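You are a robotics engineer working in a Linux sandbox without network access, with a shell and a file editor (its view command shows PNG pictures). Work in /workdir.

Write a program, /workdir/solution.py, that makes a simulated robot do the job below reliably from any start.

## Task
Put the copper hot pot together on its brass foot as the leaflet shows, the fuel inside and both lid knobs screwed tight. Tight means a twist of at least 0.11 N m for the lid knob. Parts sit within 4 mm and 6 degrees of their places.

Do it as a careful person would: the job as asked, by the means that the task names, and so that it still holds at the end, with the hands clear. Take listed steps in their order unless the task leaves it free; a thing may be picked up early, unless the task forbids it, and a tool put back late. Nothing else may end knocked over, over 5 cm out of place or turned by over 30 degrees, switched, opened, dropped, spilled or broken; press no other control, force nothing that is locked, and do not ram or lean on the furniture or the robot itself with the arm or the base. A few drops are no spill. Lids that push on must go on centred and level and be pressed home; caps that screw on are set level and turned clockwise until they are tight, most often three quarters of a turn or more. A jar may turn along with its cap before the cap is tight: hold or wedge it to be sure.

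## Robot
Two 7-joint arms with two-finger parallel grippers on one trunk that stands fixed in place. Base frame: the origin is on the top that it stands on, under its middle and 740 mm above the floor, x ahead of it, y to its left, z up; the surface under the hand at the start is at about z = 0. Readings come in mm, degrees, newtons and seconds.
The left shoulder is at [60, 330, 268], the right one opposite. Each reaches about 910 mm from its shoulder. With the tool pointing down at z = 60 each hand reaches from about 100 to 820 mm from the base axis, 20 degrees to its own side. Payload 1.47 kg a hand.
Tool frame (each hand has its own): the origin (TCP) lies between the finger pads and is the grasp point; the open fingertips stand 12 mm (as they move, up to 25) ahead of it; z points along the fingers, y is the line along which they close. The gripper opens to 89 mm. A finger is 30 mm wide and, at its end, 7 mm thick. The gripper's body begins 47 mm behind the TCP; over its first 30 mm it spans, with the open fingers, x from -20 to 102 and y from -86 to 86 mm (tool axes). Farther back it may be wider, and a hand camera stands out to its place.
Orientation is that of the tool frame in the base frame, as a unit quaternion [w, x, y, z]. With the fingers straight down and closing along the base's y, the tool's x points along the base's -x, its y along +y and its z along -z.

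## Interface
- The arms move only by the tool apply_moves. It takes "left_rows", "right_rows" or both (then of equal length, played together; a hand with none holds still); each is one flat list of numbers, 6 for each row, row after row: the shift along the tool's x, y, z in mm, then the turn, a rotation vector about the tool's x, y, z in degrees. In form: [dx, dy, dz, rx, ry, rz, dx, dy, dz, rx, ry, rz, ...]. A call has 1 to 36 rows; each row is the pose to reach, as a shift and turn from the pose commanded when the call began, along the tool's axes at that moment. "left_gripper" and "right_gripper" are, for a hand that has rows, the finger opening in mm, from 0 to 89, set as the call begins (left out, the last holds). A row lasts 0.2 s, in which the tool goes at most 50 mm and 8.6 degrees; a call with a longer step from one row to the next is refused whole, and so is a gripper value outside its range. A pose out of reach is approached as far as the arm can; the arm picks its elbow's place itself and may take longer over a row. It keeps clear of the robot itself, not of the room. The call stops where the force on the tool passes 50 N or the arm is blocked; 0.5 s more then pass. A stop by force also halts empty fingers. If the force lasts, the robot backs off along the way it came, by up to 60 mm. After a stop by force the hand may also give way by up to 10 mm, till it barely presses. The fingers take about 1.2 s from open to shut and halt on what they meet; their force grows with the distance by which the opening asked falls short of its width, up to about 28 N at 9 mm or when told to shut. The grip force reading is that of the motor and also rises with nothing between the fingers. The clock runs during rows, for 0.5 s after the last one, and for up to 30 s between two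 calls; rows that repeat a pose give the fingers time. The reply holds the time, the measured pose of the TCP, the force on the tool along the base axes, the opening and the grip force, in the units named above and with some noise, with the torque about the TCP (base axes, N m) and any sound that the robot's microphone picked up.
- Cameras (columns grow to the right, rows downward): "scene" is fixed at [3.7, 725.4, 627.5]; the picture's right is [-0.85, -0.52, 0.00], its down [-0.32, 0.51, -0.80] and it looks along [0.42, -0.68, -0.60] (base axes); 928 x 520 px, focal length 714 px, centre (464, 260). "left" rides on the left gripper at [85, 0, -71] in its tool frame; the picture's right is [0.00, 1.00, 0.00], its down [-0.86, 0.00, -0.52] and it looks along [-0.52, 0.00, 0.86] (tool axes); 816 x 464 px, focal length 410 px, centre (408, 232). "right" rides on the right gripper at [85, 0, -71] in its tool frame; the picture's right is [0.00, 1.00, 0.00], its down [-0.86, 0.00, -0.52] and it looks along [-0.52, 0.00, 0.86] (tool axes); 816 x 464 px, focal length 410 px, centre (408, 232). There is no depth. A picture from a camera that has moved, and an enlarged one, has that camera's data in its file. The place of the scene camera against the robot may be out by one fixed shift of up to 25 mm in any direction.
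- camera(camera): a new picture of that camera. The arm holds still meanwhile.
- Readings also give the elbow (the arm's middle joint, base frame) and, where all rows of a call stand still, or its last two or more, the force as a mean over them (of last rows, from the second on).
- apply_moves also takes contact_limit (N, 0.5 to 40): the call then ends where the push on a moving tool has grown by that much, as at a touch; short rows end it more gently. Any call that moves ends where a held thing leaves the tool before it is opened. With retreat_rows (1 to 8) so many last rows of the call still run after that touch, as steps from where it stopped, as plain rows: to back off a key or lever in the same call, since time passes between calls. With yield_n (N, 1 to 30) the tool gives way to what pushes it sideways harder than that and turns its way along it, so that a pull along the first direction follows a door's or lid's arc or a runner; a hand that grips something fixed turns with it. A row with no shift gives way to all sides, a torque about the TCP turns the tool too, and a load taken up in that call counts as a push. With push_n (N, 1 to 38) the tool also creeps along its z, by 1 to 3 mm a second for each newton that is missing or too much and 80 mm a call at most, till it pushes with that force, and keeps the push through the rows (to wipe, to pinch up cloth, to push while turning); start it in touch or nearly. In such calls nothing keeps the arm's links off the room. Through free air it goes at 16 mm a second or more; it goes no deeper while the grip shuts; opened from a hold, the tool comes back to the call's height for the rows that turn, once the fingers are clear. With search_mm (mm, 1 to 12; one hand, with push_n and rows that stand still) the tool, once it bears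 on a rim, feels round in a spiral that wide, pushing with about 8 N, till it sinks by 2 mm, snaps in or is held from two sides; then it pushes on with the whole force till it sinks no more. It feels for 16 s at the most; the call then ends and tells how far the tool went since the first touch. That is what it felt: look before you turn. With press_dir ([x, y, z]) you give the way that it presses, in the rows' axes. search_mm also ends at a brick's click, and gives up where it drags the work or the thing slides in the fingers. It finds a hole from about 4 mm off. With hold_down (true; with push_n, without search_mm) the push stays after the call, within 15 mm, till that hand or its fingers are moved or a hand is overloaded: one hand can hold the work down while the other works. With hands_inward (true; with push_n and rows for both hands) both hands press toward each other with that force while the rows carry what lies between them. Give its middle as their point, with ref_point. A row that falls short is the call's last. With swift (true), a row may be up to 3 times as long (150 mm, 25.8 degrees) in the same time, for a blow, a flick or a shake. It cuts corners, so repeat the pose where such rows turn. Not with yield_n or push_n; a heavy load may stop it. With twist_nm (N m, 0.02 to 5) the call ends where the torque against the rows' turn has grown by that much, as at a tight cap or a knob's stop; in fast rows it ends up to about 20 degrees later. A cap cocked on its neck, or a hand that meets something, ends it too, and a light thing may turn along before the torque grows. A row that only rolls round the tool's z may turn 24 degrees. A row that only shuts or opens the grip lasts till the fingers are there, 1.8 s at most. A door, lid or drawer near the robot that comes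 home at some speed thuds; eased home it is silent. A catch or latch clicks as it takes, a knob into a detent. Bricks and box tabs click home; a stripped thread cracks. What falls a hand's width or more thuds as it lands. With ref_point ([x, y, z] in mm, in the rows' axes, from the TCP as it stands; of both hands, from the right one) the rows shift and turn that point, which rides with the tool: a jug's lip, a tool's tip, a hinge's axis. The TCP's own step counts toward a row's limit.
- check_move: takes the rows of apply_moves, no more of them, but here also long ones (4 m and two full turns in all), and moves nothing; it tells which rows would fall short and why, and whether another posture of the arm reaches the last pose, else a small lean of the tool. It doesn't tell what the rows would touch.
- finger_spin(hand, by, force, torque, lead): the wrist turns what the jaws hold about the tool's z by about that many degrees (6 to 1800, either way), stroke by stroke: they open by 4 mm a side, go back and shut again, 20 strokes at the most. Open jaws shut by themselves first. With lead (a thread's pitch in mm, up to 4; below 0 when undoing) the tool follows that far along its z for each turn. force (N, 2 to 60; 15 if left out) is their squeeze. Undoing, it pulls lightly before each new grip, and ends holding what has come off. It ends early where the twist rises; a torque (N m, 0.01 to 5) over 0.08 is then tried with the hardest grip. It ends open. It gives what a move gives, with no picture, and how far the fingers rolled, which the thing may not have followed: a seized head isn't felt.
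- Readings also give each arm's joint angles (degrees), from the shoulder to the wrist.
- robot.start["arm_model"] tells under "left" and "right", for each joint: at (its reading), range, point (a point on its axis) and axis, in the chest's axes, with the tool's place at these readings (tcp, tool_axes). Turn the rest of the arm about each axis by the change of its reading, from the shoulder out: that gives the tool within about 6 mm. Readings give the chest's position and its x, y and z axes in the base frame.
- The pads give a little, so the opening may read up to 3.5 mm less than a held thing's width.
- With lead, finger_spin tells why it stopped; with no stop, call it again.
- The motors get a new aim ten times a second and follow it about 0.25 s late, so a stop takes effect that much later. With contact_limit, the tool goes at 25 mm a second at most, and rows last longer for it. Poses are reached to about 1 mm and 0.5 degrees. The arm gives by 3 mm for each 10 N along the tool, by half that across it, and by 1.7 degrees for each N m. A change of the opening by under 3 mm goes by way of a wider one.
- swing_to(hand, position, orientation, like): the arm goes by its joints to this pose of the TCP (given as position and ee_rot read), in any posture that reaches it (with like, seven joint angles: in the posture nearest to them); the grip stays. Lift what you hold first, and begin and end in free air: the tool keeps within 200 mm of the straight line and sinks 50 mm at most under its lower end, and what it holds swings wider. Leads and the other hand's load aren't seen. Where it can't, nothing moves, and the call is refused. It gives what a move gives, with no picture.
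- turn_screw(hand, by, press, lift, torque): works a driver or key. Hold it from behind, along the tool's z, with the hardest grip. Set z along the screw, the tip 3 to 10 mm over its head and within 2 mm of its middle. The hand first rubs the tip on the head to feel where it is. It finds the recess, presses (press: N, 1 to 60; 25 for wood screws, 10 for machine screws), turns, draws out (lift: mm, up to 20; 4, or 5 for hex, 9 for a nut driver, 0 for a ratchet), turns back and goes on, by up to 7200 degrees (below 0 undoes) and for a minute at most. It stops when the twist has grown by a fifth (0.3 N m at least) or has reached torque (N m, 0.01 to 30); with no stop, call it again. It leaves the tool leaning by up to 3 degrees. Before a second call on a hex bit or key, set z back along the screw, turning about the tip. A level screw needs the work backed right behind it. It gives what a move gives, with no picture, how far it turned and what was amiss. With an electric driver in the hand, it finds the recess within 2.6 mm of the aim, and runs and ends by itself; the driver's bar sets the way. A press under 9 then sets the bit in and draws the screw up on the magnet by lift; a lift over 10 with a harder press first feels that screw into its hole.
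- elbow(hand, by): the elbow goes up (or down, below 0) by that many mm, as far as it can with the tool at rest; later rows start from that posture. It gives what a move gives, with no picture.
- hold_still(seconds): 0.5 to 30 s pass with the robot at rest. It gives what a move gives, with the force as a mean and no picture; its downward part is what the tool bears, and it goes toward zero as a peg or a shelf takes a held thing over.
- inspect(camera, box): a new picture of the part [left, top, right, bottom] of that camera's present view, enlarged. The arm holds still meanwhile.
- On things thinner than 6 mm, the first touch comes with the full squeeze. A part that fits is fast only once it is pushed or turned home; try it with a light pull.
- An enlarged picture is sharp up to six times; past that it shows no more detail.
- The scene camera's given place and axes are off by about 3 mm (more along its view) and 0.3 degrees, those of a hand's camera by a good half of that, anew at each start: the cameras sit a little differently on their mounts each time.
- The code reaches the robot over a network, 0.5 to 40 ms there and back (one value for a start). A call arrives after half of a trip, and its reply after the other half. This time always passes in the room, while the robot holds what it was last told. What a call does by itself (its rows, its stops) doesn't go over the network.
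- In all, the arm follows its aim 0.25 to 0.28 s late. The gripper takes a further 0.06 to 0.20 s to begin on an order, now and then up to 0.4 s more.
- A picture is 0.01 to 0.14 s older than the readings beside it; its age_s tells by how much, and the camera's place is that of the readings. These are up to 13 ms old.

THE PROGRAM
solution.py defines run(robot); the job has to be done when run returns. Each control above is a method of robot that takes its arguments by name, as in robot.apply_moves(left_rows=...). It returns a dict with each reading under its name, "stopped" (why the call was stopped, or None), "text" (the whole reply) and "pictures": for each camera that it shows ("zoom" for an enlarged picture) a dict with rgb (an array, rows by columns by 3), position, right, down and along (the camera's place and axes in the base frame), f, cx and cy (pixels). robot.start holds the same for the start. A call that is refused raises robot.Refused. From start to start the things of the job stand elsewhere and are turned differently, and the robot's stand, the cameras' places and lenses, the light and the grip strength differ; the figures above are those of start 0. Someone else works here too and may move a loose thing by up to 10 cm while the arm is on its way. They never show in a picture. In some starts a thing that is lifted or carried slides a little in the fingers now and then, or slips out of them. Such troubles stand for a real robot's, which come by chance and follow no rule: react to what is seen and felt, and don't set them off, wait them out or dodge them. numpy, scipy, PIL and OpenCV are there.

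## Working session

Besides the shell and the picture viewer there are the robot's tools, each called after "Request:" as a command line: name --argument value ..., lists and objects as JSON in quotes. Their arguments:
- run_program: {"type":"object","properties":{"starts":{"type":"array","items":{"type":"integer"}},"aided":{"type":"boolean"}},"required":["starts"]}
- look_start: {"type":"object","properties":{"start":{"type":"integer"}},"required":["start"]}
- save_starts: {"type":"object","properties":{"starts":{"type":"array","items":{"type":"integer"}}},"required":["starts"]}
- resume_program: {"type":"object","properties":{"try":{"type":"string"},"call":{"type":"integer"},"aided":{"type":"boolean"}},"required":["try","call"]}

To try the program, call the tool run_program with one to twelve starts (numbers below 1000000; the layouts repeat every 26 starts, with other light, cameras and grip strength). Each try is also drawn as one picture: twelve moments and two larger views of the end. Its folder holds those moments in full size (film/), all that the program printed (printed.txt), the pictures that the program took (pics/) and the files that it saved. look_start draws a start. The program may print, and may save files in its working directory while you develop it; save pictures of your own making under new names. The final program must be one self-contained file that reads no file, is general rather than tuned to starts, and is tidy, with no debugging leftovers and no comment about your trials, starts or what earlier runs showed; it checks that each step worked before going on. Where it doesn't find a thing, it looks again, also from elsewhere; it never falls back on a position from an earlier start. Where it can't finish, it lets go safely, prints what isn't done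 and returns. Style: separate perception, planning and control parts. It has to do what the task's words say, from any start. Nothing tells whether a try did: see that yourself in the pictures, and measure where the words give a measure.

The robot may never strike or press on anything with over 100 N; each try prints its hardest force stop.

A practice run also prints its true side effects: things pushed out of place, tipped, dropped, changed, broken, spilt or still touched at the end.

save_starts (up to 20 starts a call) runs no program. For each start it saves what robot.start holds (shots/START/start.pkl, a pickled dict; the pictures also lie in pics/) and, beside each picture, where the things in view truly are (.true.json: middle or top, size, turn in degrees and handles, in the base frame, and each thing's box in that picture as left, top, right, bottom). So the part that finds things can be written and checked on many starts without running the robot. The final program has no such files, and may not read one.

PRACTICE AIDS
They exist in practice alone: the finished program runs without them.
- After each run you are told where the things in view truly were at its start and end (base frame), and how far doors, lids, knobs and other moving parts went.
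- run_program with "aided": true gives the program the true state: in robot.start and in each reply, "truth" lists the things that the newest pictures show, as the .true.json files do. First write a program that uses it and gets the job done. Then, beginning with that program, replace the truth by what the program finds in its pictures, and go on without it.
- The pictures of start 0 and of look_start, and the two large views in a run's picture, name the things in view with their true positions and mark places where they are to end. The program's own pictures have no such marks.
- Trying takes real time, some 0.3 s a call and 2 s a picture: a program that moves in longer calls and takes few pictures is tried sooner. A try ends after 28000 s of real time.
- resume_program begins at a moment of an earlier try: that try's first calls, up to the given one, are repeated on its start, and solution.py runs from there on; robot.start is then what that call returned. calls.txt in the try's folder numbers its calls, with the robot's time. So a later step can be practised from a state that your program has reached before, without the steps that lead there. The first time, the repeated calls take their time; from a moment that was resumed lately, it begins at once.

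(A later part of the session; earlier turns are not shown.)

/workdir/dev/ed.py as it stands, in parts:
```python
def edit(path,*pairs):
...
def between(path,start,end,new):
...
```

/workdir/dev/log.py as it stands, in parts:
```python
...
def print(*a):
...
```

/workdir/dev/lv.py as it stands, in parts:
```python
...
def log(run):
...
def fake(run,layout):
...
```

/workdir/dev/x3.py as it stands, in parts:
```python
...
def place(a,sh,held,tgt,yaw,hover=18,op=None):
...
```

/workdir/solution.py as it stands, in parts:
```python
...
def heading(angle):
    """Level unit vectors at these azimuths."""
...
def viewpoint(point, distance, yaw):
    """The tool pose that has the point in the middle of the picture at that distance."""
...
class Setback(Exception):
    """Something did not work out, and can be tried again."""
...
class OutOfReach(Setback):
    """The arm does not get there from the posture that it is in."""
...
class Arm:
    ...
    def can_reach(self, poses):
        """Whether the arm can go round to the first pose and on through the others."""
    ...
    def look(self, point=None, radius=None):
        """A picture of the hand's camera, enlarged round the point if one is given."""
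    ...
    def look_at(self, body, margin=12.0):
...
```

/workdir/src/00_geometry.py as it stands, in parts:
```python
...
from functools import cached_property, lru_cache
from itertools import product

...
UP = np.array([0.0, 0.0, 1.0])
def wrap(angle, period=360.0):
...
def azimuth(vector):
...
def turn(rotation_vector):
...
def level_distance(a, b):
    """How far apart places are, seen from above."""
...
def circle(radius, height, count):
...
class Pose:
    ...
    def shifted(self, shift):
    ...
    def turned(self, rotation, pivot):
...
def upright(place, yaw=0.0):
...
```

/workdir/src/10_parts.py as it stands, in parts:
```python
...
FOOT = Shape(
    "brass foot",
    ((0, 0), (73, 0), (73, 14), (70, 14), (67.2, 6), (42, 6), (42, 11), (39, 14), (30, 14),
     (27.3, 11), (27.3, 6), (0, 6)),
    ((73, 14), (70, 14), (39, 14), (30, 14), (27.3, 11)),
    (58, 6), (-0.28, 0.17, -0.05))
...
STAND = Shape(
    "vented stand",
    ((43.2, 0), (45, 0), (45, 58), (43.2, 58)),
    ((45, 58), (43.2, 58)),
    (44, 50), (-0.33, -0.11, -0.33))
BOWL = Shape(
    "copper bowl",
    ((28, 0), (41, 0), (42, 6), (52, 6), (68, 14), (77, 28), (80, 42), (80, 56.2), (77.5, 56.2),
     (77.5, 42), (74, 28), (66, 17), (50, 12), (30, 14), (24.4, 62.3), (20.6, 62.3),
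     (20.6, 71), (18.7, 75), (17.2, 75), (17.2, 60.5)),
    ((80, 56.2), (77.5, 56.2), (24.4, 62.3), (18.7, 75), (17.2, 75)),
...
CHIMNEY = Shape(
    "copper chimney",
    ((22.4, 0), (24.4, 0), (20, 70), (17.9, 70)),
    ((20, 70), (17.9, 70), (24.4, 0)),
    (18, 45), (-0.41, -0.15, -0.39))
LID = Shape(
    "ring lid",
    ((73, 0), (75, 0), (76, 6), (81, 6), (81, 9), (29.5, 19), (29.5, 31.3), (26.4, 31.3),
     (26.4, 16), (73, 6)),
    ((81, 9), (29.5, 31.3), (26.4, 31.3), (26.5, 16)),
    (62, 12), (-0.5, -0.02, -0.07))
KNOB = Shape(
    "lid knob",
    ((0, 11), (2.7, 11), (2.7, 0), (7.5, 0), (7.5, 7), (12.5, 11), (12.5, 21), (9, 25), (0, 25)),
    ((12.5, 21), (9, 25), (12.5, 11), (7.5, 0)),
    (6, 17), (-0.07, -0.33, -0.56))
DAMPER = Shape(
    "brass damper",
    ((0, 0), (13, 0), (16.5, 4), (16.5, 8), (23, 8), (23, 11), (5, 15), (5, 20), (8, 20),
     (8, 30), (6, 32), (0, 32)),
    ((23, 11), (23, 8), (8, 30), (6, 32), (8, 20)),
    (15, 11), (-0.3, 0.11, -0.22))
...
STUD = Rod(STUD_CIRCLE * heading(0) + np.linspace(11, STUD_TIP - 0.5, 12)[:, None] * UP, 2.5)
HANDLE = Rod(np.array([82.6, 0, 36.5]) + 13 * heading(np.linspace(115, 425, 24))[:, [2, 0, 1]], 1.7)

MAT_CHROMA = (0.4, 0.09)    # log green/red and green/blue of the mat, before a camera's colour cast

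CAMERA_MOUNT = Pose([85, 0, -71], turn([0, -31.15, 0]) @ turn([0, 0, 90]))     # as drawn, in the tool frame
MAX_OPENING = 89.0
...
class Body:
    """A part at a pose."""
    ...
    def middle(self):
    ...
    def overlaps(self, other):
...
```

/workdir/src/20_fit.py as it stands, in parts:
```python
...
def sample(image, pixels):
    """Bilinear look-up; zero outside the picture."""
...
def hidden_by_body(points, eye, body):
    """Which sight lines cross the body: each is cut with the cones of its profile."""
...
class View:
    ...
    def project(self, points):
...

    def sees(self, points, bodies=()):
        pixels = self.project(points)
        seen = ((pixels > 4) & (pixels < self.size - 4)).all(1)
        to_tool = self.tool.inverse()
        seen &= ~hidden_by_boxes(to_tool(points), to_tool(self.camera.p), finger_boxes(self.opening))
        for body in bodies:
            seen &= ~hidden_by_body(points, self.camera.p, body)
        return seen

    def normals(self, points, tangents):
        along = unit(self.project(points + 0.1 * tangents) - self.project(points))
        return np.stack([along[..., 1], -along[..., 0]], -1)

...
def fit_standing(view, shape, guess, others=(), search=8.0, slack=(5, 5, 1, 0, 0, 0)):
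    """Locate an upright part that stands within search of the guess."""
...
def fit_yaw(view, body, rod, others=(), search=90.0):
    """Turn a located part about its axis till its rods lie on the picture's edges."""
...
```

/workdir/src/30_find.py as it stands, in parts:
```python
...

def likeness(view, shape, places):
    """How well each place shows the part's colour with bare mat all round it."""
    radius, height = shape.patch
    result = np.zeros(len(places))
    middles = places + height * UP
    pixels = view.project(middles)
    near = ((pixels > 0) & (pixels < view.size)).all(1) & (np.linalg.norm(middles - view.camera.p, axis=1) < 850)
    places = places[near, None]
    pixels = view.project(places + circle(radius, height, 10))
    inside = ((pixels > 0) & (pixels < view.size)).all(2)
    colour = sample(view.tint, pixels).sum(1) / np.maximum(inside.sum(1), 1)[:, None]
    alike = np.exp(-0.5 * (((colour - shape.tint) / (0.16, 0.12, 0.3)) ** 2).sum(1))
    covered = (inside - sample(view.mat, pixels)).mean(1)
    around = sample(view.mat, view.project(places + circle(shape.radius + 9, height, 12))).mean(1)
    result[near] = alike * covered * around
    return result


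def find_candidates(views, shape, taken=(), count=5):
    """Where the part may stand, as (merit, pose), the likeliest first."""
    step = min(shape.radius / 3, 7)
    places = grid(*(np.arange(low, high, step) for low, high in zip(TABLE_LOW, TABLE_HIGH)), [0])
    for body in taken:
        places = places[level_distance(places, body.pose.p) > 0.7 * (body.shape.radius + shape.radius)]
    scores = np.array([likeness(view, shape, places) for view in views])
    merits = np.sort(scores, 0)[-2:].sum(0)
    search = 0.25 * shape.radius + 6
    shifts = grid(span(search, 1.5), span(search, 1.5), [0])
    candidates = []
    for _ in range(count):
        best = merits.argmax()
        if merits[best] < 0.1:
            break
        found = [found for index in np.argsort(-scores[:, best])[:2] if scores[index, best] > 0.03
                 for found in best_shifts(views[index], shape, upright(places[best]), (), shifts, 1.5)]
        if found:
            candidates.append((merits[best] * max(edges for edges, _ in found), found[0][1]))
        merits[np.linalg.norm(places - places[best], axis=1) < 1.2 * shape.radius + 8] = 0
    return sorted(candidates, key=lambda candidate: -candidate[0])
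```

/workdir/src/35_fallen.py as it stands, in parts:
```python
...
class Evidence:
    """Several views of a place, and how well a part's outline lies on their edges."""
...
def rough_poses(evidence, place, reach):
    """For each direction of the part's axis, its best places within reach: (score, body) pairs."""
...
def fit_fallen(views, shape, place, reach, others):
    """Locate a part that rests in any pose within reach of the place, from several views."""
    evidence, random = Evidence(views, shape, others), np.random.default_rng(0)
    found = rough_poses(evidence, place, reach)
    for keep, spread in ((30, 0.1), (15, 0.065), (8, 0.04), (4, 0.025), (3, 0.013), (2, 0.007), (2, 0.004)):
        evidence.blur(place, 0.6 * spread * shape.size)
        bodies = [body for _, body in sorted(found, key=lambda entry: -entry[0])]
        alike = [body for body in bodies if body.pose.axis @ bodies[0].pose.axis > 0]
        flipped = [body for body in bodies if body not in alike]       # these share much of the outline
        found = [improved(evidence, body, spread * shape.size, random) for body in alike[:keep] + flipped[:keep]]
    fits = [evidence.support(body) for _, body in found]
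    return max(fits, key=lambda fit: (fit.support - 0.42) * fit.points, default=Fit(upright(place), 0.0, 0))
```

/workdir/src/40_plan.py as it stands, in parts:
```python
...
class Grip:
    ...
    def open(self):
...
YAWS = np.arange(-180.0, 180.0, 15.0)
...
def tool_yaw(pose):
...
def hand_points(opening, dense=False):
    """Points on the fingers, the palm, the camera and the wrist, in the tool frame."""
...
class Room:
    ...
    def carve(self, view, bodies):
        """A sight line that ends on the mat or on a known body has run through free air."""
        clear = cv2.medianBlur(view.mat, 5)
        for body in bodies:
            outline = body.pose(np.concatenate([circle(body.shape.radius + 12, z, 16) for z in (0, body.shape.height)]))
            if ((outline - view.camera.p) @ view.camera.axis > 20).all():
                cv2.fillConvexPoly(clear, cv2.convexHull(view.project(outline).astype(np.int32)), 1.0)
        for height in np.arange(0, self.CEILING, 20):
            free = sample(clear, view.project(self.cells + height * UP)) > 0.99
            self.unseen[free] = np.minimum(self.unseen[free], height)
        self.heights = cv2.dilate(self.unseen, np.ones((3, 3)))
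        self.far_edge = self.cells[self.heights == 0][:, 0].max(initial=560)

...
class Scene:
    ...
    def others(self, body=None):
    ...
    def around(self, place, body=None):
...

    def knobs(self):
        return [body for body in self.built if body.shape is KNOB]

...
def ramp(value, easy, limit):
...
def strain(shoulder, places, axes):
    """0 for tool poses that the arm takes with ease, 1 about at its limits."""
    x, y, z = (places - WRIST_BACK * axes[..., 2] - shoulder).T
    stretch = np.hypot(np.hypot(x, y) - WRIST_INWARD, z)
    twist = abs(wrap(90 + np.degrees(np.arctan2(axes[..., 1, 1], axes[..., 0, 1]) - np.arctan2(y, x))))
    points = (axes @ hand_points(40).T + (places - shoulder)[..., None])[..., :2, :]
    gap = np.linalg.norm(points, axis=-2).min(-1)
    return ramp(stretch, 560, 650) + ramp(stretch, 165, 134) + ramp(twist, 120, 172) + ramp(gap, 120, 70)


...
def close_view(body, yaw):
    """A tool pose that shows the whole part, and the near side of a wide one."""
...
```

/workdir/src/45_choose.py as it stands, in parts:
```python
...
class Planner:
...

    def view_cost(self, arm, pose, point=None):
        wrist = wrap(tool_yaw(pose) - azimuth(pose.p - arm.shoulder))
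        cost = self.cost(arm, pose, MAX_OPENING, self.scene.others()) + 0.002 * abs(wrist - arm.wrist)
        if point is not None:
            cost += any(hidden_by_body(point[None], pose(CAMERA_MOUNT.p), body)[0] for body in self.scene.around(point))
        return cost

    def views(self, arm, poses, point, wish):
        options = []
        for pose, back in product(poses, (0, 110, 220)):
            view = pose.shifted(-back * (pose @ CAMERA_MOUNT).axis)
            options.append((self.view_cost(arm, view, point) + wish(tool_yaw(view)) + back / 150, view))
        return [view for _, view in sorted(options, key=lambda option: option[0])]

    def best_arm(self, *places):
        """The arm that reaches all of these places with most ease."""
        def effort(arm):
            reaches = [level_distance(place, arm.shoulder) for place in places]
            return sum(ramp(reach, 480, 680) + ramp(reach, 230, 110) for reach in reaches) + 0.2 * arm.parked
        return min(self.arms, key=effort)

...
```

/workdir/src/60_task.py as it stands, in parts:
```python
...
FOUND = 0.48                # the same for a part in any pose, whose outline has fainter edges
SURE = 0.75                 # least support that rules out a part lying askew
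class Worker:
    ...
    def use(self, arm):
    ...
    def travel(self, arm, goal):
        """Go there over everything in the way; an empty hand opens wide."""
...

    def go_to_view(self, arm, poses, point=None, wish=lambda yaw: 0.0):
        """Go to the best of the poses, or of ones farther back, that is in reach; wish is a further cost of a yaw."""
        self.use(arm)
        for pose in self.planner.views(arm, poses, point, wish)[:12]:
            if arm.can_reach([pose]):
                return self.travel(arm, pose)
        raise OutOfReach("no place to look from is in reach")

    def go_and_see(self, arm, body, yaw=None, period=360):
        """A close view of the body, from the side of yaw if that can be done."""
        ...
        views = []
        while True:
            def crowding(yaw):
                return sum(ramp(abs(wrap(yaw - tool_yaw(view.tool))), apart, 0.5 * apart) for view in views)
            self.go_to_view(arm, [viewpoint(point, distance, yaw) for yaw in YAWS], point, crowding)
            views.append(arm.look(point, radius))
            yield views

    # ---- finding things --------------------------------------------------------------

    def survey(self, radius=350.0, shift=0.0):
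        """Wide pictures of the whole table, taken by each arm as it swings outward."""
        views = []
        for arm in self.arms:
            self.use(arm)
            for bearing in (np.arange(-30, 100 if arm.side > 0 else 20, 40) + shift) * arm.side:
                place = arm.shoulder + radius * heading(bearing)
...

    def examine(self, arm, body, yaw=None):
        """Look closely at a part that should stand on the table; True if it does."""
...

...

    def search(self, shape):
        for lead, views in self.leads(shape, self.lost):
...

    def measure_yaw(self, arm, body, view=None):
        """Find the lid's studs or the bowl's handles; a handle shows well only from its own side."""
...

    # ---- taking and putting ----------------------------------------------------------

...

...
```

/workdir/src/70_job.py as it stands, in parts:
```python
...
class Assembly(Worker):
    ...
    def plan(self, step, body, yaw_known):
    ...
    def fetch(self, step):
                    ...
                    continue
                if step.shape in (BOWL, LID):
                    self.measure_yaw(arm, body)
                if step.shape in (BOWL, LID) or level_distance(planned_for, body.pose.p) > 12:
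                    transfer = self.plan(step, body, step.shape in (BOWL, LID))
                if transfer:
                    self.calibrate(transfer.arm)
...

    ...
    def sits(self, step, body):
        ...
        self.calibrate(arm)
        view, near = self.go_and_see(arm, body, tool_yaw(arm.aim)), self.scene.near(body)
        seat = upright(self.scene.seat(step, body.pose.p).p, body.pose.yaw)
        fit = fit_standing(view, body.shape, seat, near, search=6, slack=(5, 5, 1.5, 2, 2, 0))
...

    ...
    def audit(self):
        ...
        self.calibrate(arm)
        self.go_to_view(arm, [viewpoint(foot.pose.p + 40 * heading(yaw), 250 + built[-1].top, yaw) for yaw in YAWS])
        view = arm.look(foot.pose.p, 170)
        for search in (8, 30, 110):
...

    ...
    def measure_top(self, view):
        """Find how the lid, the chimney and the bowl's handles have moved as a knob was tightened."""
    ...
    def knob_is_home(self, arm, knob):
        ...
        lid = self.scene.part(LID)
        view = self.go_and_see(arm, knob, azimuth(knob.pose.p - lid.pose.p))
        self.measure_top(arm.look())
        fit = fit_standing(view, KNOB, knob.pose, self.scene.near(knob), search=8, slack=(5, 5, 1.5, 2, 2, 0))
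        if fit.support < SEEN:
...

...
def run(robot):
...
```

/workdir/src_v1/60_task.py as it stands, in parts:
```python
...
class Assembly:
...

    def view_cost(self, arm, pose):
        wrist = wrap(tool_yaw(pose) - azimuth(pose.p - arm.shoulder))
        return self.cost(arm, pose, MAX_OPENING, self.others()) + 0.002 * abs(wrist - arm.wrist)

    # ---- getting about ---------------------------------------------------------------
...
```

```bash
cd /workdir && cat > /tmp/e3.py <<'EOF'
exec(open('/workdir/dev/ed.py').read())
edit('src/00_geometry.py','from itertools import product','from itertools import islice, product')
edit('src/20_fit.py','''    def normals(self, points, tangents):''','''    def silhouettes(self, bodies, margin):
        """1 where the picture shows these bodies, each taken as a drum that is wider by the margin."""
        mask = np.zeros(self.rgb.shape[:2], np.float32)
        for body in bodies:
            drum = body.pose(np.concatenate([circle(body.shape.radius + margin, z, 16) for z in (0, body.shape.height)]))
            if ((drum - self.camera.p) @ self.camera.axis > 20).all():
                cv2.fillConvexPoly(mask, cv2.convexHull(self.project(drum).astype(np.int32)), 1.0)
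        return mask

    def normals(self, points, tangents):''')
edit('src/30_find.py',
'''def likeness(view, shape, places):
    """How well each place shows the part's colour with bare mat all round it."""''',
'''def likeness(view, shape, places, known):
    """How well each place shows the part's colour, and no known body, with bare mat all round it."""''',
'''    covered = (inside - sample(view.mat, pixels)).mean(1)
''','''    covered = (inside - sample(np.maximum(view.mat, view.silhouettes(known, 0)), pixels)).mean(1)
''',
'''def find_candidates(views, shape, taken=(), count=5):
    """Where the part may stand, as (merit, pose), the likeliest first."""''',
'''def find_candidates(views, shape, known=(), tried=(), count=5):
    """Where the part may stand, apart from known bodies and tried places: (merit, pose), the likeliest first."""''',
'''    for body in taken:''','''    for body in (*known, *tried):''',
'''likeness(view, shape, places) for''','''likeness(view, shape, places, known) for''')
edit('src/40_plan.py',
'''        clear = cv2.medianBlur(view.mat, 5)
        for body in bodies:
            outline = body.pose(np.concatenate([circle(body.shape.radius + 12, z, 16) for z in (0, body.shape.height)]))
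            if ((outline - view.camera.p) @ view.camera.axis > 20).all():
                cv2.fillConvexPoly(clear, cv2.convexHull(view.project(outline).astype(np.int32)), 1.0)
''','''        clear = np.maximum(cv2.medianBlur(view.mat, 5), view.silhouettes(bodies, 12))
''',
'''    points = (axes @ hand_points(40).T + (places - shoulder)[..., None])[..., :2, :]
    gap = np.linalg.norm(points, axis=-2).min(-1)
    return ramp(stretch, 560, 650) + ramp(stretch, 165, 134) + ramp(twist, 120, 172) + ramp(gap, 120, 70)
''','''    points = places[..., None, :] + hand_points(40) @ np.swapaxes(axes, -1, -2)
    own, other = (level_distance(points, shoulder * (1, side, 1)).min(-1) for side in (1, -1))
    crowding = ramp(own, 120, 70) + ramp(other, 140, 95)
    return ramp(stretch, 560, 650) + ramp(stretch, 165, 134) + ramp(twist, 120, 172) + crowding
''')
between('src/45_choose.py','    def views(self','    def best_arm(','''    def views(self, arm, poses, point, wish):
        """(arm, pose) pairs, best first: the poses, or ones farther back, turned aside or for the other arm."""
        options = []
        for pose, back, aside in product(poses, (0, 110, 220), (0, -55, 55)):
            camera = pose @ CAMERA_MOUNT
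            view = pose.turned(turn(aside * UP), camera.p).shifted(-back * camera.axis)
            cost = wish(tool_yaw(pose)) + back / 150 + abs(aside) / 60
            if point is not None:
                cost += self.scene.hides(point, view(CAMERA_MOUNT.p))
            options += [(cost + self.view_cost(each, view) + 1.3 * (each is not arm), each, view) for each in self.arms]
        return [option[1:] for option in sorted(options, key=lambda option: option[0])]

''')
edit('src/45_choose.py',
'''    def view_cost(self, arm, pose, point=None):
        wrist = wrap(tool_yaw(pose) - azimuth(pose.p - arm.shoulder))
        cost = self.cost(arm, pose, MAX_OPENING, self.scene.others()) + 0.002 * abs(wrist - arm.wrist)
        if point is not None:
            cost += any(hidden_by_body(point[None], pose(CAMERA_MOUNT.p), body)[0] for body in self.scene.around(point))
        return cost
''','''    def view_cost(self, arm, pose):
        wrist = wrap(tool_yaw(pose) - azimuth(pose.p - arm.shoulder))
        return self.cost(arm, pose, MAX_OPENING, self.scene.others()) + 0.002 * abs(wrist - arm.wrist)
''')
edit('src/40_plan.py','''    def knobs(self):''','''    def hides(self, point, eye):
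        return any(hidden_by_body(point[None], eye, body)[0] for body in self.around(point))

    def knobs(self):''')
EOF
python3 /tmp/e3.py && ./build.sh && cat > /tmp/a.py <<'EOF'
exec(open('/workdir/dev/lv.py').read())
import time
job,view=fake('026_start2008',6)
b=[b for b in job.scene.loose if b.shape is BOWL][0]
t=time.process_time(); o=job.planner.views(job.arms[0],[close_view(b,y) for y in YAWS],b.middle+90*UP,lambda y:0); print(time.process_time()-t)
import cProfile; cProfile.run('job.planner.views(job.arms[0],[close_view(b,y) for y in YAWS],b.middle+90*UP,lambda y:0)','/tmp/p'); import pstats; pstats.Stats('/tmp/p').sort_stats('cumtime').print_stats(12)
view,n,_=log('026_start2011')
vs=[view(i) for i in range(73,79)]
taken=[Body(s,upright([x,y,z])) for s,x,y,z in ((FOOT,338,256,0),(STAND,338,256,6),(BOWL,338,256,56),(LID,330,-34,0),(DAMPER,328,115,0),(KNOB,456,-35,0),(KNOB,390,108,0))]
print([(round(m,2),p.p) for m,p in find_candidates(vs,CHIMNEY,taken)])
EOF
python3 /tmp/a.py | cut -c1-200 | grep -v '^$'
```

```text
0.4542489700000001
Tue Dec 22 02:57:15 2026    /tmp/p
         161060 function calls (160196 primitive calls) in 0.449 seconds
   Ordered by: cumulative time
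   List reduced from 107 to 12 due to restriction <12>
   ncalls  tottime  percall  cumtime  percall filename:lineno(function)
        1    0.000    0.000    0.449    0.449 {built-in method builtins.exec}
        1    0.000    0.000    0.448    0.448 <string>:1(<module>)
        1    0.006    0.006    0.445    0.445 /workdir/solution.py:1196(views)
      432    0.003    0.000    0.281    0.001 /workdir/solution.py:1192(view_cost)
      432    0.005    0.000    0.271    0.001 /workdir/solution.py:1188(cost)
      432    0.003    0.000    0.223    0.001 /workdir/solution.py:942(risk)
      432    0.029    0.000    0.212    0.000 /workdir/solution.py:932(depths)
      216    0.001    0.000    0.140    0.001 /workdir/solution.py:975(hides)
      216    0.000    0.000    0.116    0.001 {built-in method builtins.any}
      648    0.002    0.000    0.116    0.000 /workdir/solution.py:976(<genexpr>)
      432    0.052    0.000    0.114    0.000 /workdir/solution.py:316(hidden_by_body)
     4320    0.024    0.000    0.082    0.000 /workdir/solution.py:271(half_width)
[(np.float64(0.18), array([ 130., -233.,    0.])), (np.float64(0.11), array([ 159.5, -191.5,    0. ])), (np.float64(0.11), array([ 105., -244.,    0.])), (np.float64(0.06), array([ 283., -204.,    0.]
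```

```bash
cd /workdir && ./tv.sh 026_start2005 255 283 200 | grep -v " mv " | cut -c1-170 | head; cat > /tmp/e4.py <<'EOF'
exec(open('/workdir/dev/ed.py').read())
edit('src/45_choose.py',
'''            options += [(cost + self.view_cost(each, view) + 1.3 * (each is not arm), each, view) for each in self.arms]
''','''            for each in self.arms:
                change = 0 if each is arm else 1.3 if each.calibrated else 3
                options.append((cost + self.view_cost(each, view) + change, each, view))
''')
between('src/60_task.py','    def go_to_view(','    # ---- finding things','''    def go_to_view(self, arm, poses, point=None, wish=lambda side: 0.0):
        """Look from about one of the poses; wish is a further cost of a side. Returns the arm that went."""
        checks = Counter()
        for each, pose in self.planner.views(arm, poses, point, wish):
            checks[each] += 1
            if checks[each] <= 16:
                self.use(each)
                if each.can_reach([pose]):
                    self.travel(each, pose)
                    return each
        raise OutOfReach("no place to look from is in reach")

    def go_near(self, arm, body, side=None, period=360):
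        """Go to a close view of the body, from that side if it can be done. Returns the arm that went."""
        point = body.middle + body.shape.size * UP if body.on_its_feet else None
        if side is None:
            return self.go_to_view(arm, [close_view(body, yaw) for yaw in YAWS], point)
        poses = [close_view(body, side + by) for by in YAWS]
        return self.go_to_view(arm, poses, point, lambda yaw: 0.02 * abs(wrap(yaw - side, period)))

    def views_round(self, point, distance, radius, apart):
        """Views of a place, each from a new side, for as long as an arm gets to one."""
        def crowding(side):
            return sum(ramp(abs(wrap(side - earlier)), apart, 0.5 * apart) for earlier in sides)

        arm, sides, failures = self.planner.best_arm(point), [], 0
        while failures < 2:
            try:
                arm = self.go_to_view(arm, [viewpoint(point, distance, yaw) for yaw in YAWS], point, crowding)
            except OutOfReach:
                failures += 1
                self.use(None)
            else:
                view = arm.look(point, radius)
                sides.append(view.side(point))
                yield view

''')
between('src/60_task.py','    def examine(','    def search(','''    def examine(self, arm, body, side=None):
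        """Look closely at a part that should stand on the table; True if it does."""
        arm = self.go_near(arm, body, side)
        guess = upright(body.pose.p, body.pose.yaw)
        fit = fit_standing(arm.look_at(body, 25), body.shape, guess, self.scene.near(body), search=20)
        if fit.support < SURE:
            return False
        body.pose = fit.pose
        if body.shape in RODS:
            self.measure_yaw(arm, body, arm.look_at(body, 25))
        return True

    def look_closely(self, shape, place, reach):
        """The part, if it stands or lies within reach of the place."""
        standing, others = Body(shape, upright([*place[:2], 0])), self.scene.around(place)
        round_it = self.views_round(place, 240 + shape.size, reach + shape.size, 70)
        views = list(islice(round_it, 1))
        if views and not any(standing.overlaps(other) for other in others):
            fit = fit_standing(views[0], shape, standing.pose, others, search=reach)
            if fit.support >= SURE:
                return Body(shape, fit.pose)
        views += islice(round_it, 2)
        fit = fit_fallen(views, shape, place, reach, others)
        return Body(shape, fit.pose) if fit.support >= FOUND else None

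    def look_over(self, shape, body):
        """Where the part may have landed on or against the body."""
        others = self.scene.around(body.middle)
        top = max(other.top for other in others if level_distance(other.middle, body.middle) < 30)
        point, reach = np.array([*body.middle[:2], top / 2]), body.shape.radius + shape.size + 15
        views = list(islice(self.views_round(point, 330 + top / 2, reach + 20, 90), 4))
        fit = fit_fallen(views, shape, point, reach, others)
        return Body(shape, fit.pose).middle if fit.support >= 0.7 * FOUND else None

    def leads(self, shape, place):
        """Ever more places where a lost part may be: round where it was, on the pot, on the whole table."""
        def on_the_mat(views, count):
            for merit, pose in find_candidates(views, shape, self.scene.others(), self.tried)[:count]:
                if merit > 0.08:
                    self.tried.append(Body(shape, pose))
                    yield self.tried[-1].middle, views

        if place is not None:
            if place[2] > 0:
                yield place, []
            views = []
            for view in islice(self.views_round(place * (1, 1, 0), 420, 400, 90), 2):
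                views.append(view)
                yield from on_the_mat(views, 2)
            wide = [body for body in self.scene.around(place) if body in self.scene.loose and body.shape.radius > 40]
            for body in self.scene.built[:1] + wide:
                lead = self.look_over(shape, body)
                if lead is not None:
                    yield lead, []
        for radius, shift in ((350, 0), (430, 15), (280, -10)):
            yield from on_the_mat(self.survey(radius, shift), 3)

''')
between('src/60_task.py','    def measure_yaw(','    # ---- taking and putting','''    def measure_yaw(self, arm, body, view):
        """Find the lid's studs or the bowl's handles: plainly in one view, or alike from two sides."""
        near, earlier = self.scene.near(body), []
        for _ in range(4):
            placed = fit_standing(view, body.shape, body.pose, near, search=3)
            fit = fit_yaw(view, Body(body.shape, placed.pose), RODS[body.shape], near)
            side, yaw = view.side(body.pose.p), fit.pose.yaw
            askew, likely = wrap(side - yaw, 180), fit.support >= 0.4 and fit.points >= 20
            plain = fit.support >= 0.5 and (body.shape is LID or abs(askew) < 35)   # a handle must face the camera
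            if likely and (plain or any(abs(wrap(yaw - y, 180)) < 2 and abs(wrap(side - s)) > 10 for s, y in earlier)):
                body.pose = fit.pose
                return
            earlier += [(side, yaw)] * likely
            arm = self.go_near(arm, body, yaw - np.copysign(15, askew) if likely else side + 65, 180)
            view = arm.look_at(body, 25)
        raise Setback(f"the fittings of the {body.shape.name} cannot be made out")

''')
edit('src/60_task.py','''            earlier += [(side, yaw)] * likely
''','''            if likely:
                earlier.append((side, yaw))
''')
edit('src/10_parts.py','''
MAT_CHROMA =''','''RODS = {LID: STUD, BOWL: HANDLE}

MAT_CHROMA =''')
edit('src/20_fit.py','''    def sees(self, points, bodies=()):''','''    def side(self, point):
        """The azimuth from which the point is seen."""
        return azimuth(self.camera.p - point)

    def sees(self, points, bodies=()):''')
edit('src/35_fallen.py','''    evidence, random = Evidence(views, shape, others), np.random.default_rng(0)
    found = rough_poses(evidence, place, reach)
''','''    evidence, random = Evidence(views, shape, others), np.random.default_rng(0)
    found = rough_poses(evidence, place, reach) if len(views) > 1 else []
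''')
edit('src/70_job.py',
'''                if step.shape in (BOWL, LID):
                    self.measure_yaw(arm, body)
                if step.shape in (BOWL, LID) or level_distance(planned_for, body.pose.p) > 12:
                    transfer = self.plan(step, body, step.shape in (BOWL, LID))
''','''                if step.shape in RODS or level_distance(planned_for, body.pose.p) > 12:
                    transfer = self.plan(step, body, step.shape in RODS)
''',
'''        view, near = self.go_and_see(arm, body, tool_yaw(arm.aim)), self.scene.near(body)
''','''        arm = self.go_near(arm, body, tool_yaw(arm.aim))
        view, near = arm.look_at(body, 25), self.scene.near(body)
''',
'''        if step.shape in (BOWL, LID):
            self.measure_yaw(arm, body, view)
''','''        if step.shape in RODS:
            self.measure_yaw(arm, body, view)
''',
'''        self.go_to_view(arm, [viewpoint(foot.pose.p + 40 * heading(yaw), 250 + built[-1].top, yaw) for yaw in YAWS])
''','''        poses = [viewpoint(foot.pose.p + 40 * heading(yaw), 250 + built[-1].top, yaw) for yaw in YAWS]
        arm = self.go_to_view(arm, poses)
''',
'''        view = self.go_and_see(arm, knob, azimuth(knob.pose.p - lid.pose.p))
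        self.measure_top(arm.look())
''','''        arm = self.go_near(arm, knob, azimuth(knob.pose.p - lid.pose.p))
        view = arm.look_at(knob, 25)
        self.measure_top(arm.look())
''')
EOF
python3 /tmp/e4.py && ./build.sh && python3 dev/lint.py; awk 'length>120{print FILENAME":"FNR": "$0}' src/*.py; grep -n "go_and_see\|view_cost(.*point" solution.py
```

```text
[ 263.5] look 44 look_at<go_and_see<sits
[ 263.5] fit_standing 44 ring lid guess [221.2 382.9 105.9] -> [220.8 381.8 106.5] yaw 105.3 tilt 0.0 sup 0.91 n 226
[ 263.5] fit_standing 44 ring lid guess [220.8 381.8 105.9] -> [220.7 382. 105.9] yaw 105.3 tilt 0.0 sup 0.91 n 225
[ 263.5] fit_standing 44 ring lid guess [220.7 382. 105.9] -> [220.8 381.8 106.5] yaw 105.3 tilt 0.0 sup 0.91 n 226
[ 263.5] fit_yaw 44 ring lid guess [220.8 381.8 106.5] -> [220.8 381.8 106.5] yaw 81.9 tilt 0.0 sup 0.67 n 33
[ 263.5] SITS ring lid False [ -0.1 -0.8 106.5] yaw 81.9
[ 263.5] PRINT Setback: the ring lid does not sit right.
[ 267.5] look 45 views_round<look_closely<search
[ 271.4] look 46 views_round<look_closely<search
[ 275.5] look 47 views_round<look_closely<search
once: ['__matmul__', '__call__']
undefined: set()
go_to_view unused {'side'}
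attrs never read: set()
methods never used: []
2313 lines
src/20_fit.py:91:             drum = body.pose(np.concatenate([circle(body.shape.radius + margin, z, 16) for z in (0, body.shape.height)]))
```

```bash
cd /workdir && ls && wc -l src/*.py && cat build.sh && cat src/00_geometry.py src/10_parts.py
```

```text
build.sh
dev
ev.sh
mk.sh
mont.py
pics
runs
shots
solution.py
src
src_v1
src_v2
src_v3
src_v4
start0
tab.py
tv.sh
v
   120 src/00_geometry.py
   184 src/10_parts.py
   326 src/20_fit.py
    48 src/30_find.py
   151 src/35_fallen.py
   322 src/40_plan.py
   202 src/45_choose.py
   201 src/50_arm.py
   356 src/60_task.py
   402 src/70_job.py
  2312 total
#!/bin/sh
# ./build.sh -> final file; ./build.sh x -> with dev/x.py appended
cat src/*.py > solution.py
for f in "$@"; do cat dev/$f.py >> solution.py; done
python3 -c "compile(open('solution.py').read(),'solution.py','exec')"
"""Assemble the copper hot pot on its brass foot, in the order of its leaflet.

Every part is a solid of revolution. The hand cameras find the parts by their rims, measure
each one again in the fingers, and check it once it is let go. Lengths are in mm, angles in
degrees, forces in N and torques in N m.
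"""
from collections import Counter
from contextlib import suppress
from dataclasses import dataclass, replace
from functools import cached_property, lru_cache
from itertools import islice, product

import cv2
import numpy as np
from scipy.optimize import least_squares
from scipy.spatial.transform import Rotation


# ======================================================================================
# Geometry
# ======================================================================================

UP = np.array([0.0, 0.0, 1.0])


def wrap(angle, period=360.0):
    return (angle + period / 2) % period - period / 2


def unit(vector):
    return vector / (np.linalg.norm(vector, axis=-1, keepdims=True) + 1e-12)


def heading(angle):
    """Level unit vectors at these azimuths."""
    angle = np.radians(angle)
    return np.stack([np.cos(angle), np.sin(angle), np.zeros_like(angle)], -1)


def azimuth(vector):
    return float(np.degrees(np.arctan2(vector[1], vector[0])))


def turn(rotation_vector):
    return Rotation.from_rotvec(np.asarray(rotation_vector, float), degrees=True).as_matrix()


def rotation_vector(matrix):
    return Rotation.from_matrix(matrix).as_rotvec(degrees=True)


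def turn_between(start, end):
    """The shortest rotation that takes one unit vector to another."""
    axis = np.cross(start, end)
    return turn(unit(axis) * np.degrees(np.arctan2(np.linalg.norm(axis), start @ end)))


def level_distance(a, b):
    """How far apart places are, seen from above."""
    apart = np.asarray(a)[..., :2] - np.asarray(b)[..., :2]
    return np.hypot(apart[..., 0], apart[..., 1])


def circle(radius, height, count):
    return radius * heading(np.linspace(0, 360, count, endpoint=False)) + height * UP


def grid(*ranges):
    return np.stack(np.meshgrid(*ranges, indexing="ij"), -1).reshape(-1, len(ranges))


def span(half, step):
    count = int(round(half / step))
    return np.arange(-count, count + 1) * step


class Pose:
    """A place p and axes R; calling it takes points from its own frame to the outer one."""

    def __init__(self, p=(0, 0, 0), R=None):
        self.p = np.array(p, float)
        self.R = np.eye(3) if R is None else np.array(R, float)

    def __call__(self, points):
        return np.asarray(points, float) @ self.R.T + self.p

    def __matmul__(self, other):
        return Pose(self(other.p), self.R @ other.R)

    def inverse(self):
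        return Pose(-self.R.T @ self.p, self.R.T)

    def shifted(self, shift):
        return Pose(self.p + shift, self.R)

    def turned(self, rotation, pivot):
        return Pose(pivot + rotation @ (self.p - pivot), rotation @ self.R)

    @property
    def axis(self):
        return self.R[:, 2]

    @property
    def yaw(self):
        return azimuth(self.R[:, 0])

    @property
    def tilt(self):
        return float(np.degrees(np.arccos(np.clip(self.R[2, 2], -1, 1))))


def upright(place, yaw=0.0):
    return Pose(place, turn(UP * yaw))


def tool_down(yaw, lean=0.0):
    """Fingers down, camera on the side of yaw; a positive lean points them away from it."""
    return turn(UP * yaw) @ turn([0, lean, 0]) @ np.diag([1.0, -1.0, -1.0])


# ======================================================================================
# The parts and the hand
# ======================================================================================

FAR_OFF = 60.0              # distances from a part are told apart up to this


@dataclass(frozen=True, eq=False)
class Shape:
    """A solid of revolution, with (radius, height) pairs measured from its underside."""
    name: str
    profile: tuple          # closed outline of its section
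    rims: tuple             # the circles that show as crisp edges
    patch: tuple            # a circle that shows its colour
    tint: tuple             # that colour against the mat's: log green/red, green/blue, brightness

    @cached_property
    def radius(self):
        return max(r for r, _ in self.profile)

    @cached_property
    def height(self):
        return max(z for _, z in self.profile)

    @cached_property
    def size(self):
        """From its middle to its farthest point."""
        return max(np.hypot(r, z - self.height / 2) for r, z in self.profile)

    @cached_property
    def distances(self):
        """Signed distance from the section, in quarter millimetres of radius and of height + FAR_OFF."""
        solid = np.zeros((int(4 * (self.height + 2 * FAR_OFF)), int(4 * (self.radius + FAR_OFF))), np.uint8)
        cv2.fillPoly(solid, [np.rint(4 * np.add(self.profile, (0, FAR_OFF))).astype(np.int32)], 1)
        return (cv2.distanceTransform(1 - solid, cv2.DIST_L2, 5) - cv2.distanceTransform(solid, cv2.DIST_L2, 5)) / 4

    @cached_property
    def skin(self):
        """Points on the circles through the corners of its profile."""
        return np.concatenate([circle(r, z, 24) for r, z in self.profile])

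    @cached_property
    def faces(self):
        """Points on the middles of its faces, as many as their areas call for."""
        corners = np.array(self.profile, float)
        sides = np.roll(corners, -1, 0) - corners
        return np.concatenate([circle(r, z, int(150 * r * length / self.size ** 2) + 1)
                               for (r, z), length in zip(corners + sides / 2, np.linalg.norm(sides, axis=1))])

    @cached_property
    def reversible(self):
        return set(self.profile) == {(r, self.height - z) for r, z in self.profile}


FOOT = Shape(
    "brass foot",
    ((0, 0), (73, 0), (73, 14), (70, 14), (67.2, 6), (42, 6), (42, 11), (39, 14), (30, 14),
     (27.3, 11), (27.3, 6), (0, 6)),
    ((73, 14), (70, 14), (39, 14), (30, 14), (27.3, 11)),
    (58, 6), (-0.28, 0.17, -0.05))
CUP = Shape(
    "fuel cup",
    ((0, 0), (25, 0), (26, 1), (26, 22), (24, 22), (24, 3), (0, 3)),
    ((26, 22), (24, 22)),
    (19, 18), (-0.11, -0.27, -0.33))
TABLET = Shape(
    "fuel tablet",
    ((0, 0), (19.4, 0), (19.4, 17.4), (0, 17.4)),
    ((19.4, 17.4), (19.4, 0.6)),
    (12, 15), (-0.94, -0.31, 0.36))
STAND = Shape(
    "vented stand",
    ((43.2, 0), (45, 0), (45, 58), (43.2, 58)),
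    ((45, 58), (43.2, 58)),
    (44, 50), (-0.33, -0.11, -0.33))
BOWL = Shape(
    "copper bowl",
    ((28, 0), (41, 0), (42, 6), (52, 6), (68, 14), (77, 28), (80, 42), (80, 56.2), (77.5, 56.2),
     (77.5, 42), (74, 28), (66, 17), (50, 12), (30, 14), (24.4, 62.3), (20.6, 62.3),
     (20.6, 71), (18.7, 75), (17.2, 75), (17.2, 60.5)),
    ((80, 56.2), (77.5, 56.2), (24.4, 62.3), (18.7, 75), (17.2, 75)),
    (62, 48), (-0.17, -0.21, -0.08))
CHIMNEY = Shape(
    "copper chimney",
    ((22.4, 0), (24.4, 0), (20, 70), (17.9, 70)),
    ((20, 70), (17.9, 70), (24.4, 0)),
    (18, 45), (-0.41, -0.15, -0.39))
LID = Shape(
    "ring lid",
    ((73, 0), (75, 0), (76, 6), (81, 6), (81, 9), (29.5, 19), (29.5, 31.3), (26.4, 31.3),
     (26.4, 16), (73, 6)),
    ((81, 9), (29.5, 31.3), (26.4, 31.3), (26.5, 16)),
    (62, 12), (-0.5, -0.02, -0.07))
KNOB = Shape(
    "lid knob",
    ((0, 11), (2.7, 11), (2.7, 0), (7.5, 0), (7.5, 7), (12.5, 11), (12.5, 21), (9, 25), (0, 25)),
    ((12.5, 21), (9, 25), (12.5, 11), (7.5, 0)),
    (6, 17), (-0.07, -0.33, -0.56))
DAMPER = Shape(
    "brass damper",
    ((0, 0), (13, 0), (16.5, 4), (16.5, 8), (23, 8), (23, 11), (5, 15), (5, 20), (8, 20),
     (8, 30), (6, 32), (0, 32)),
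    ((23, 11), (23, 8), (8, 30), (6, 32), (8, 20)),
    (15, 11), (-0.3, 0.11, -0.22))
ARM_BASE = Shape("arm base", ((0, 0), (65, 0), (65, 200), (0, 200)), (), (), ())


@dataclass(frozen=True)
class Rod:
    """A fitting that a part has twice, on its +x and -x sides: points along its middle line."""
    points: np.ndarray
    radius: float


STUD_CIRCLE, STUD_TIP = 65.0, 19.5
STUD = Rod(STUD_CIRCLE * heading(0) + np.linspace(11, STUD_TIP - 0.5, 12)[:, None] * UP, 2.5)
HANDLE = Rod(np.array([82.6, 0, 36.5]) + 13 * heading(np.linspace(115, 425, 24))[:, [2, 0, 1]], 1.7)
RODS = {LID: STUD, BOWL: HANDLE}

MAT_CHROMA = (0.4, 0.09)    # log green/red and green/blue of the mat, before a camera's colour cast

CAMERA_MOUNT = Pose([85, 0, -71], turn([0, -31.15, 0]) @ turn([0, 0, 90]))     # as drawn, in the tool frame
MAX_OPENING = 89.0


def fingertip_reach(opening):
    """How far the fingertips stand ahead of the TCP; the linkage carries them on an arc."""
    return float(np.interp(opening, (0, 25, 40, 50, 60, 75, 89), (24.4, 25.1, 24.3, 23, 21.1, 17.2, 12.3)))


def finger_boxes(opening):
    """Low and high corners of boxes that enclose the two fingers, in the tool frame."""
    tip, inner = fingertip_reach(opening), opening / 2
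    boxes = []
    for thickness, back, front in ((8, 60, -1), (15, 60, 15), (30, 80, 38)):
        for side in (1, -1):
            near, far = sorted((side * (inner - 0.3), side * (inner + thickness)))
            boxes.append(((-16.5, near, tip - back), (16.5, far, tip - front)))
    return np.array(boxes)


@dataclass(eq=False)
class Body:
    """A part at a pose."""
    shape: Shape
    pose: Pose

    @property
    def middle(self):
        return self.pose(self.shape.height / 2 * UP)

    @property
    def half_width(self):
        tilt = np.radians(self.pose.tilt)
        return float(np.hypot(self.shape.radius, self.shape.height / 2 * np.sin(tilt)))

    @property
    def bottom(self):
        return float(self.pose(self.shape.skin)[:, 2].min())

    @property
    def top(self):
        return float(self.pose(self.shape.skin)[:, 2].max())

    @property
    def on_its_feet(self):
        """Whether it stands upright on the table."""
        return self.pose.tilt < 4 and self.pose.p[2] < 3

    def distance(self, points):
        local = self.pose.inverse()(points)
        cells = np.stack([local[..., 2] + FAR_OFF, np.hypot(local[..., 0], local[..., 1])], -1) * 4
        cells = np.clip(cells, 0, np.array(self.shape.distances.shape) - 1).astype(int)
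        return self.shape.distances[cells[..., 0], cells[..., 1]]

    def overlaps(self, other):
        return level_distance(self.middle, other.middle) < 0.7 * (self.shape.radius + other.shape.radius)


def clearance(points, bodies):
    """Each point's distance from the table or the nearest body."""
    return np.min([points[..., 2], *(body.distance(points) for body in bodies)], 0)
```

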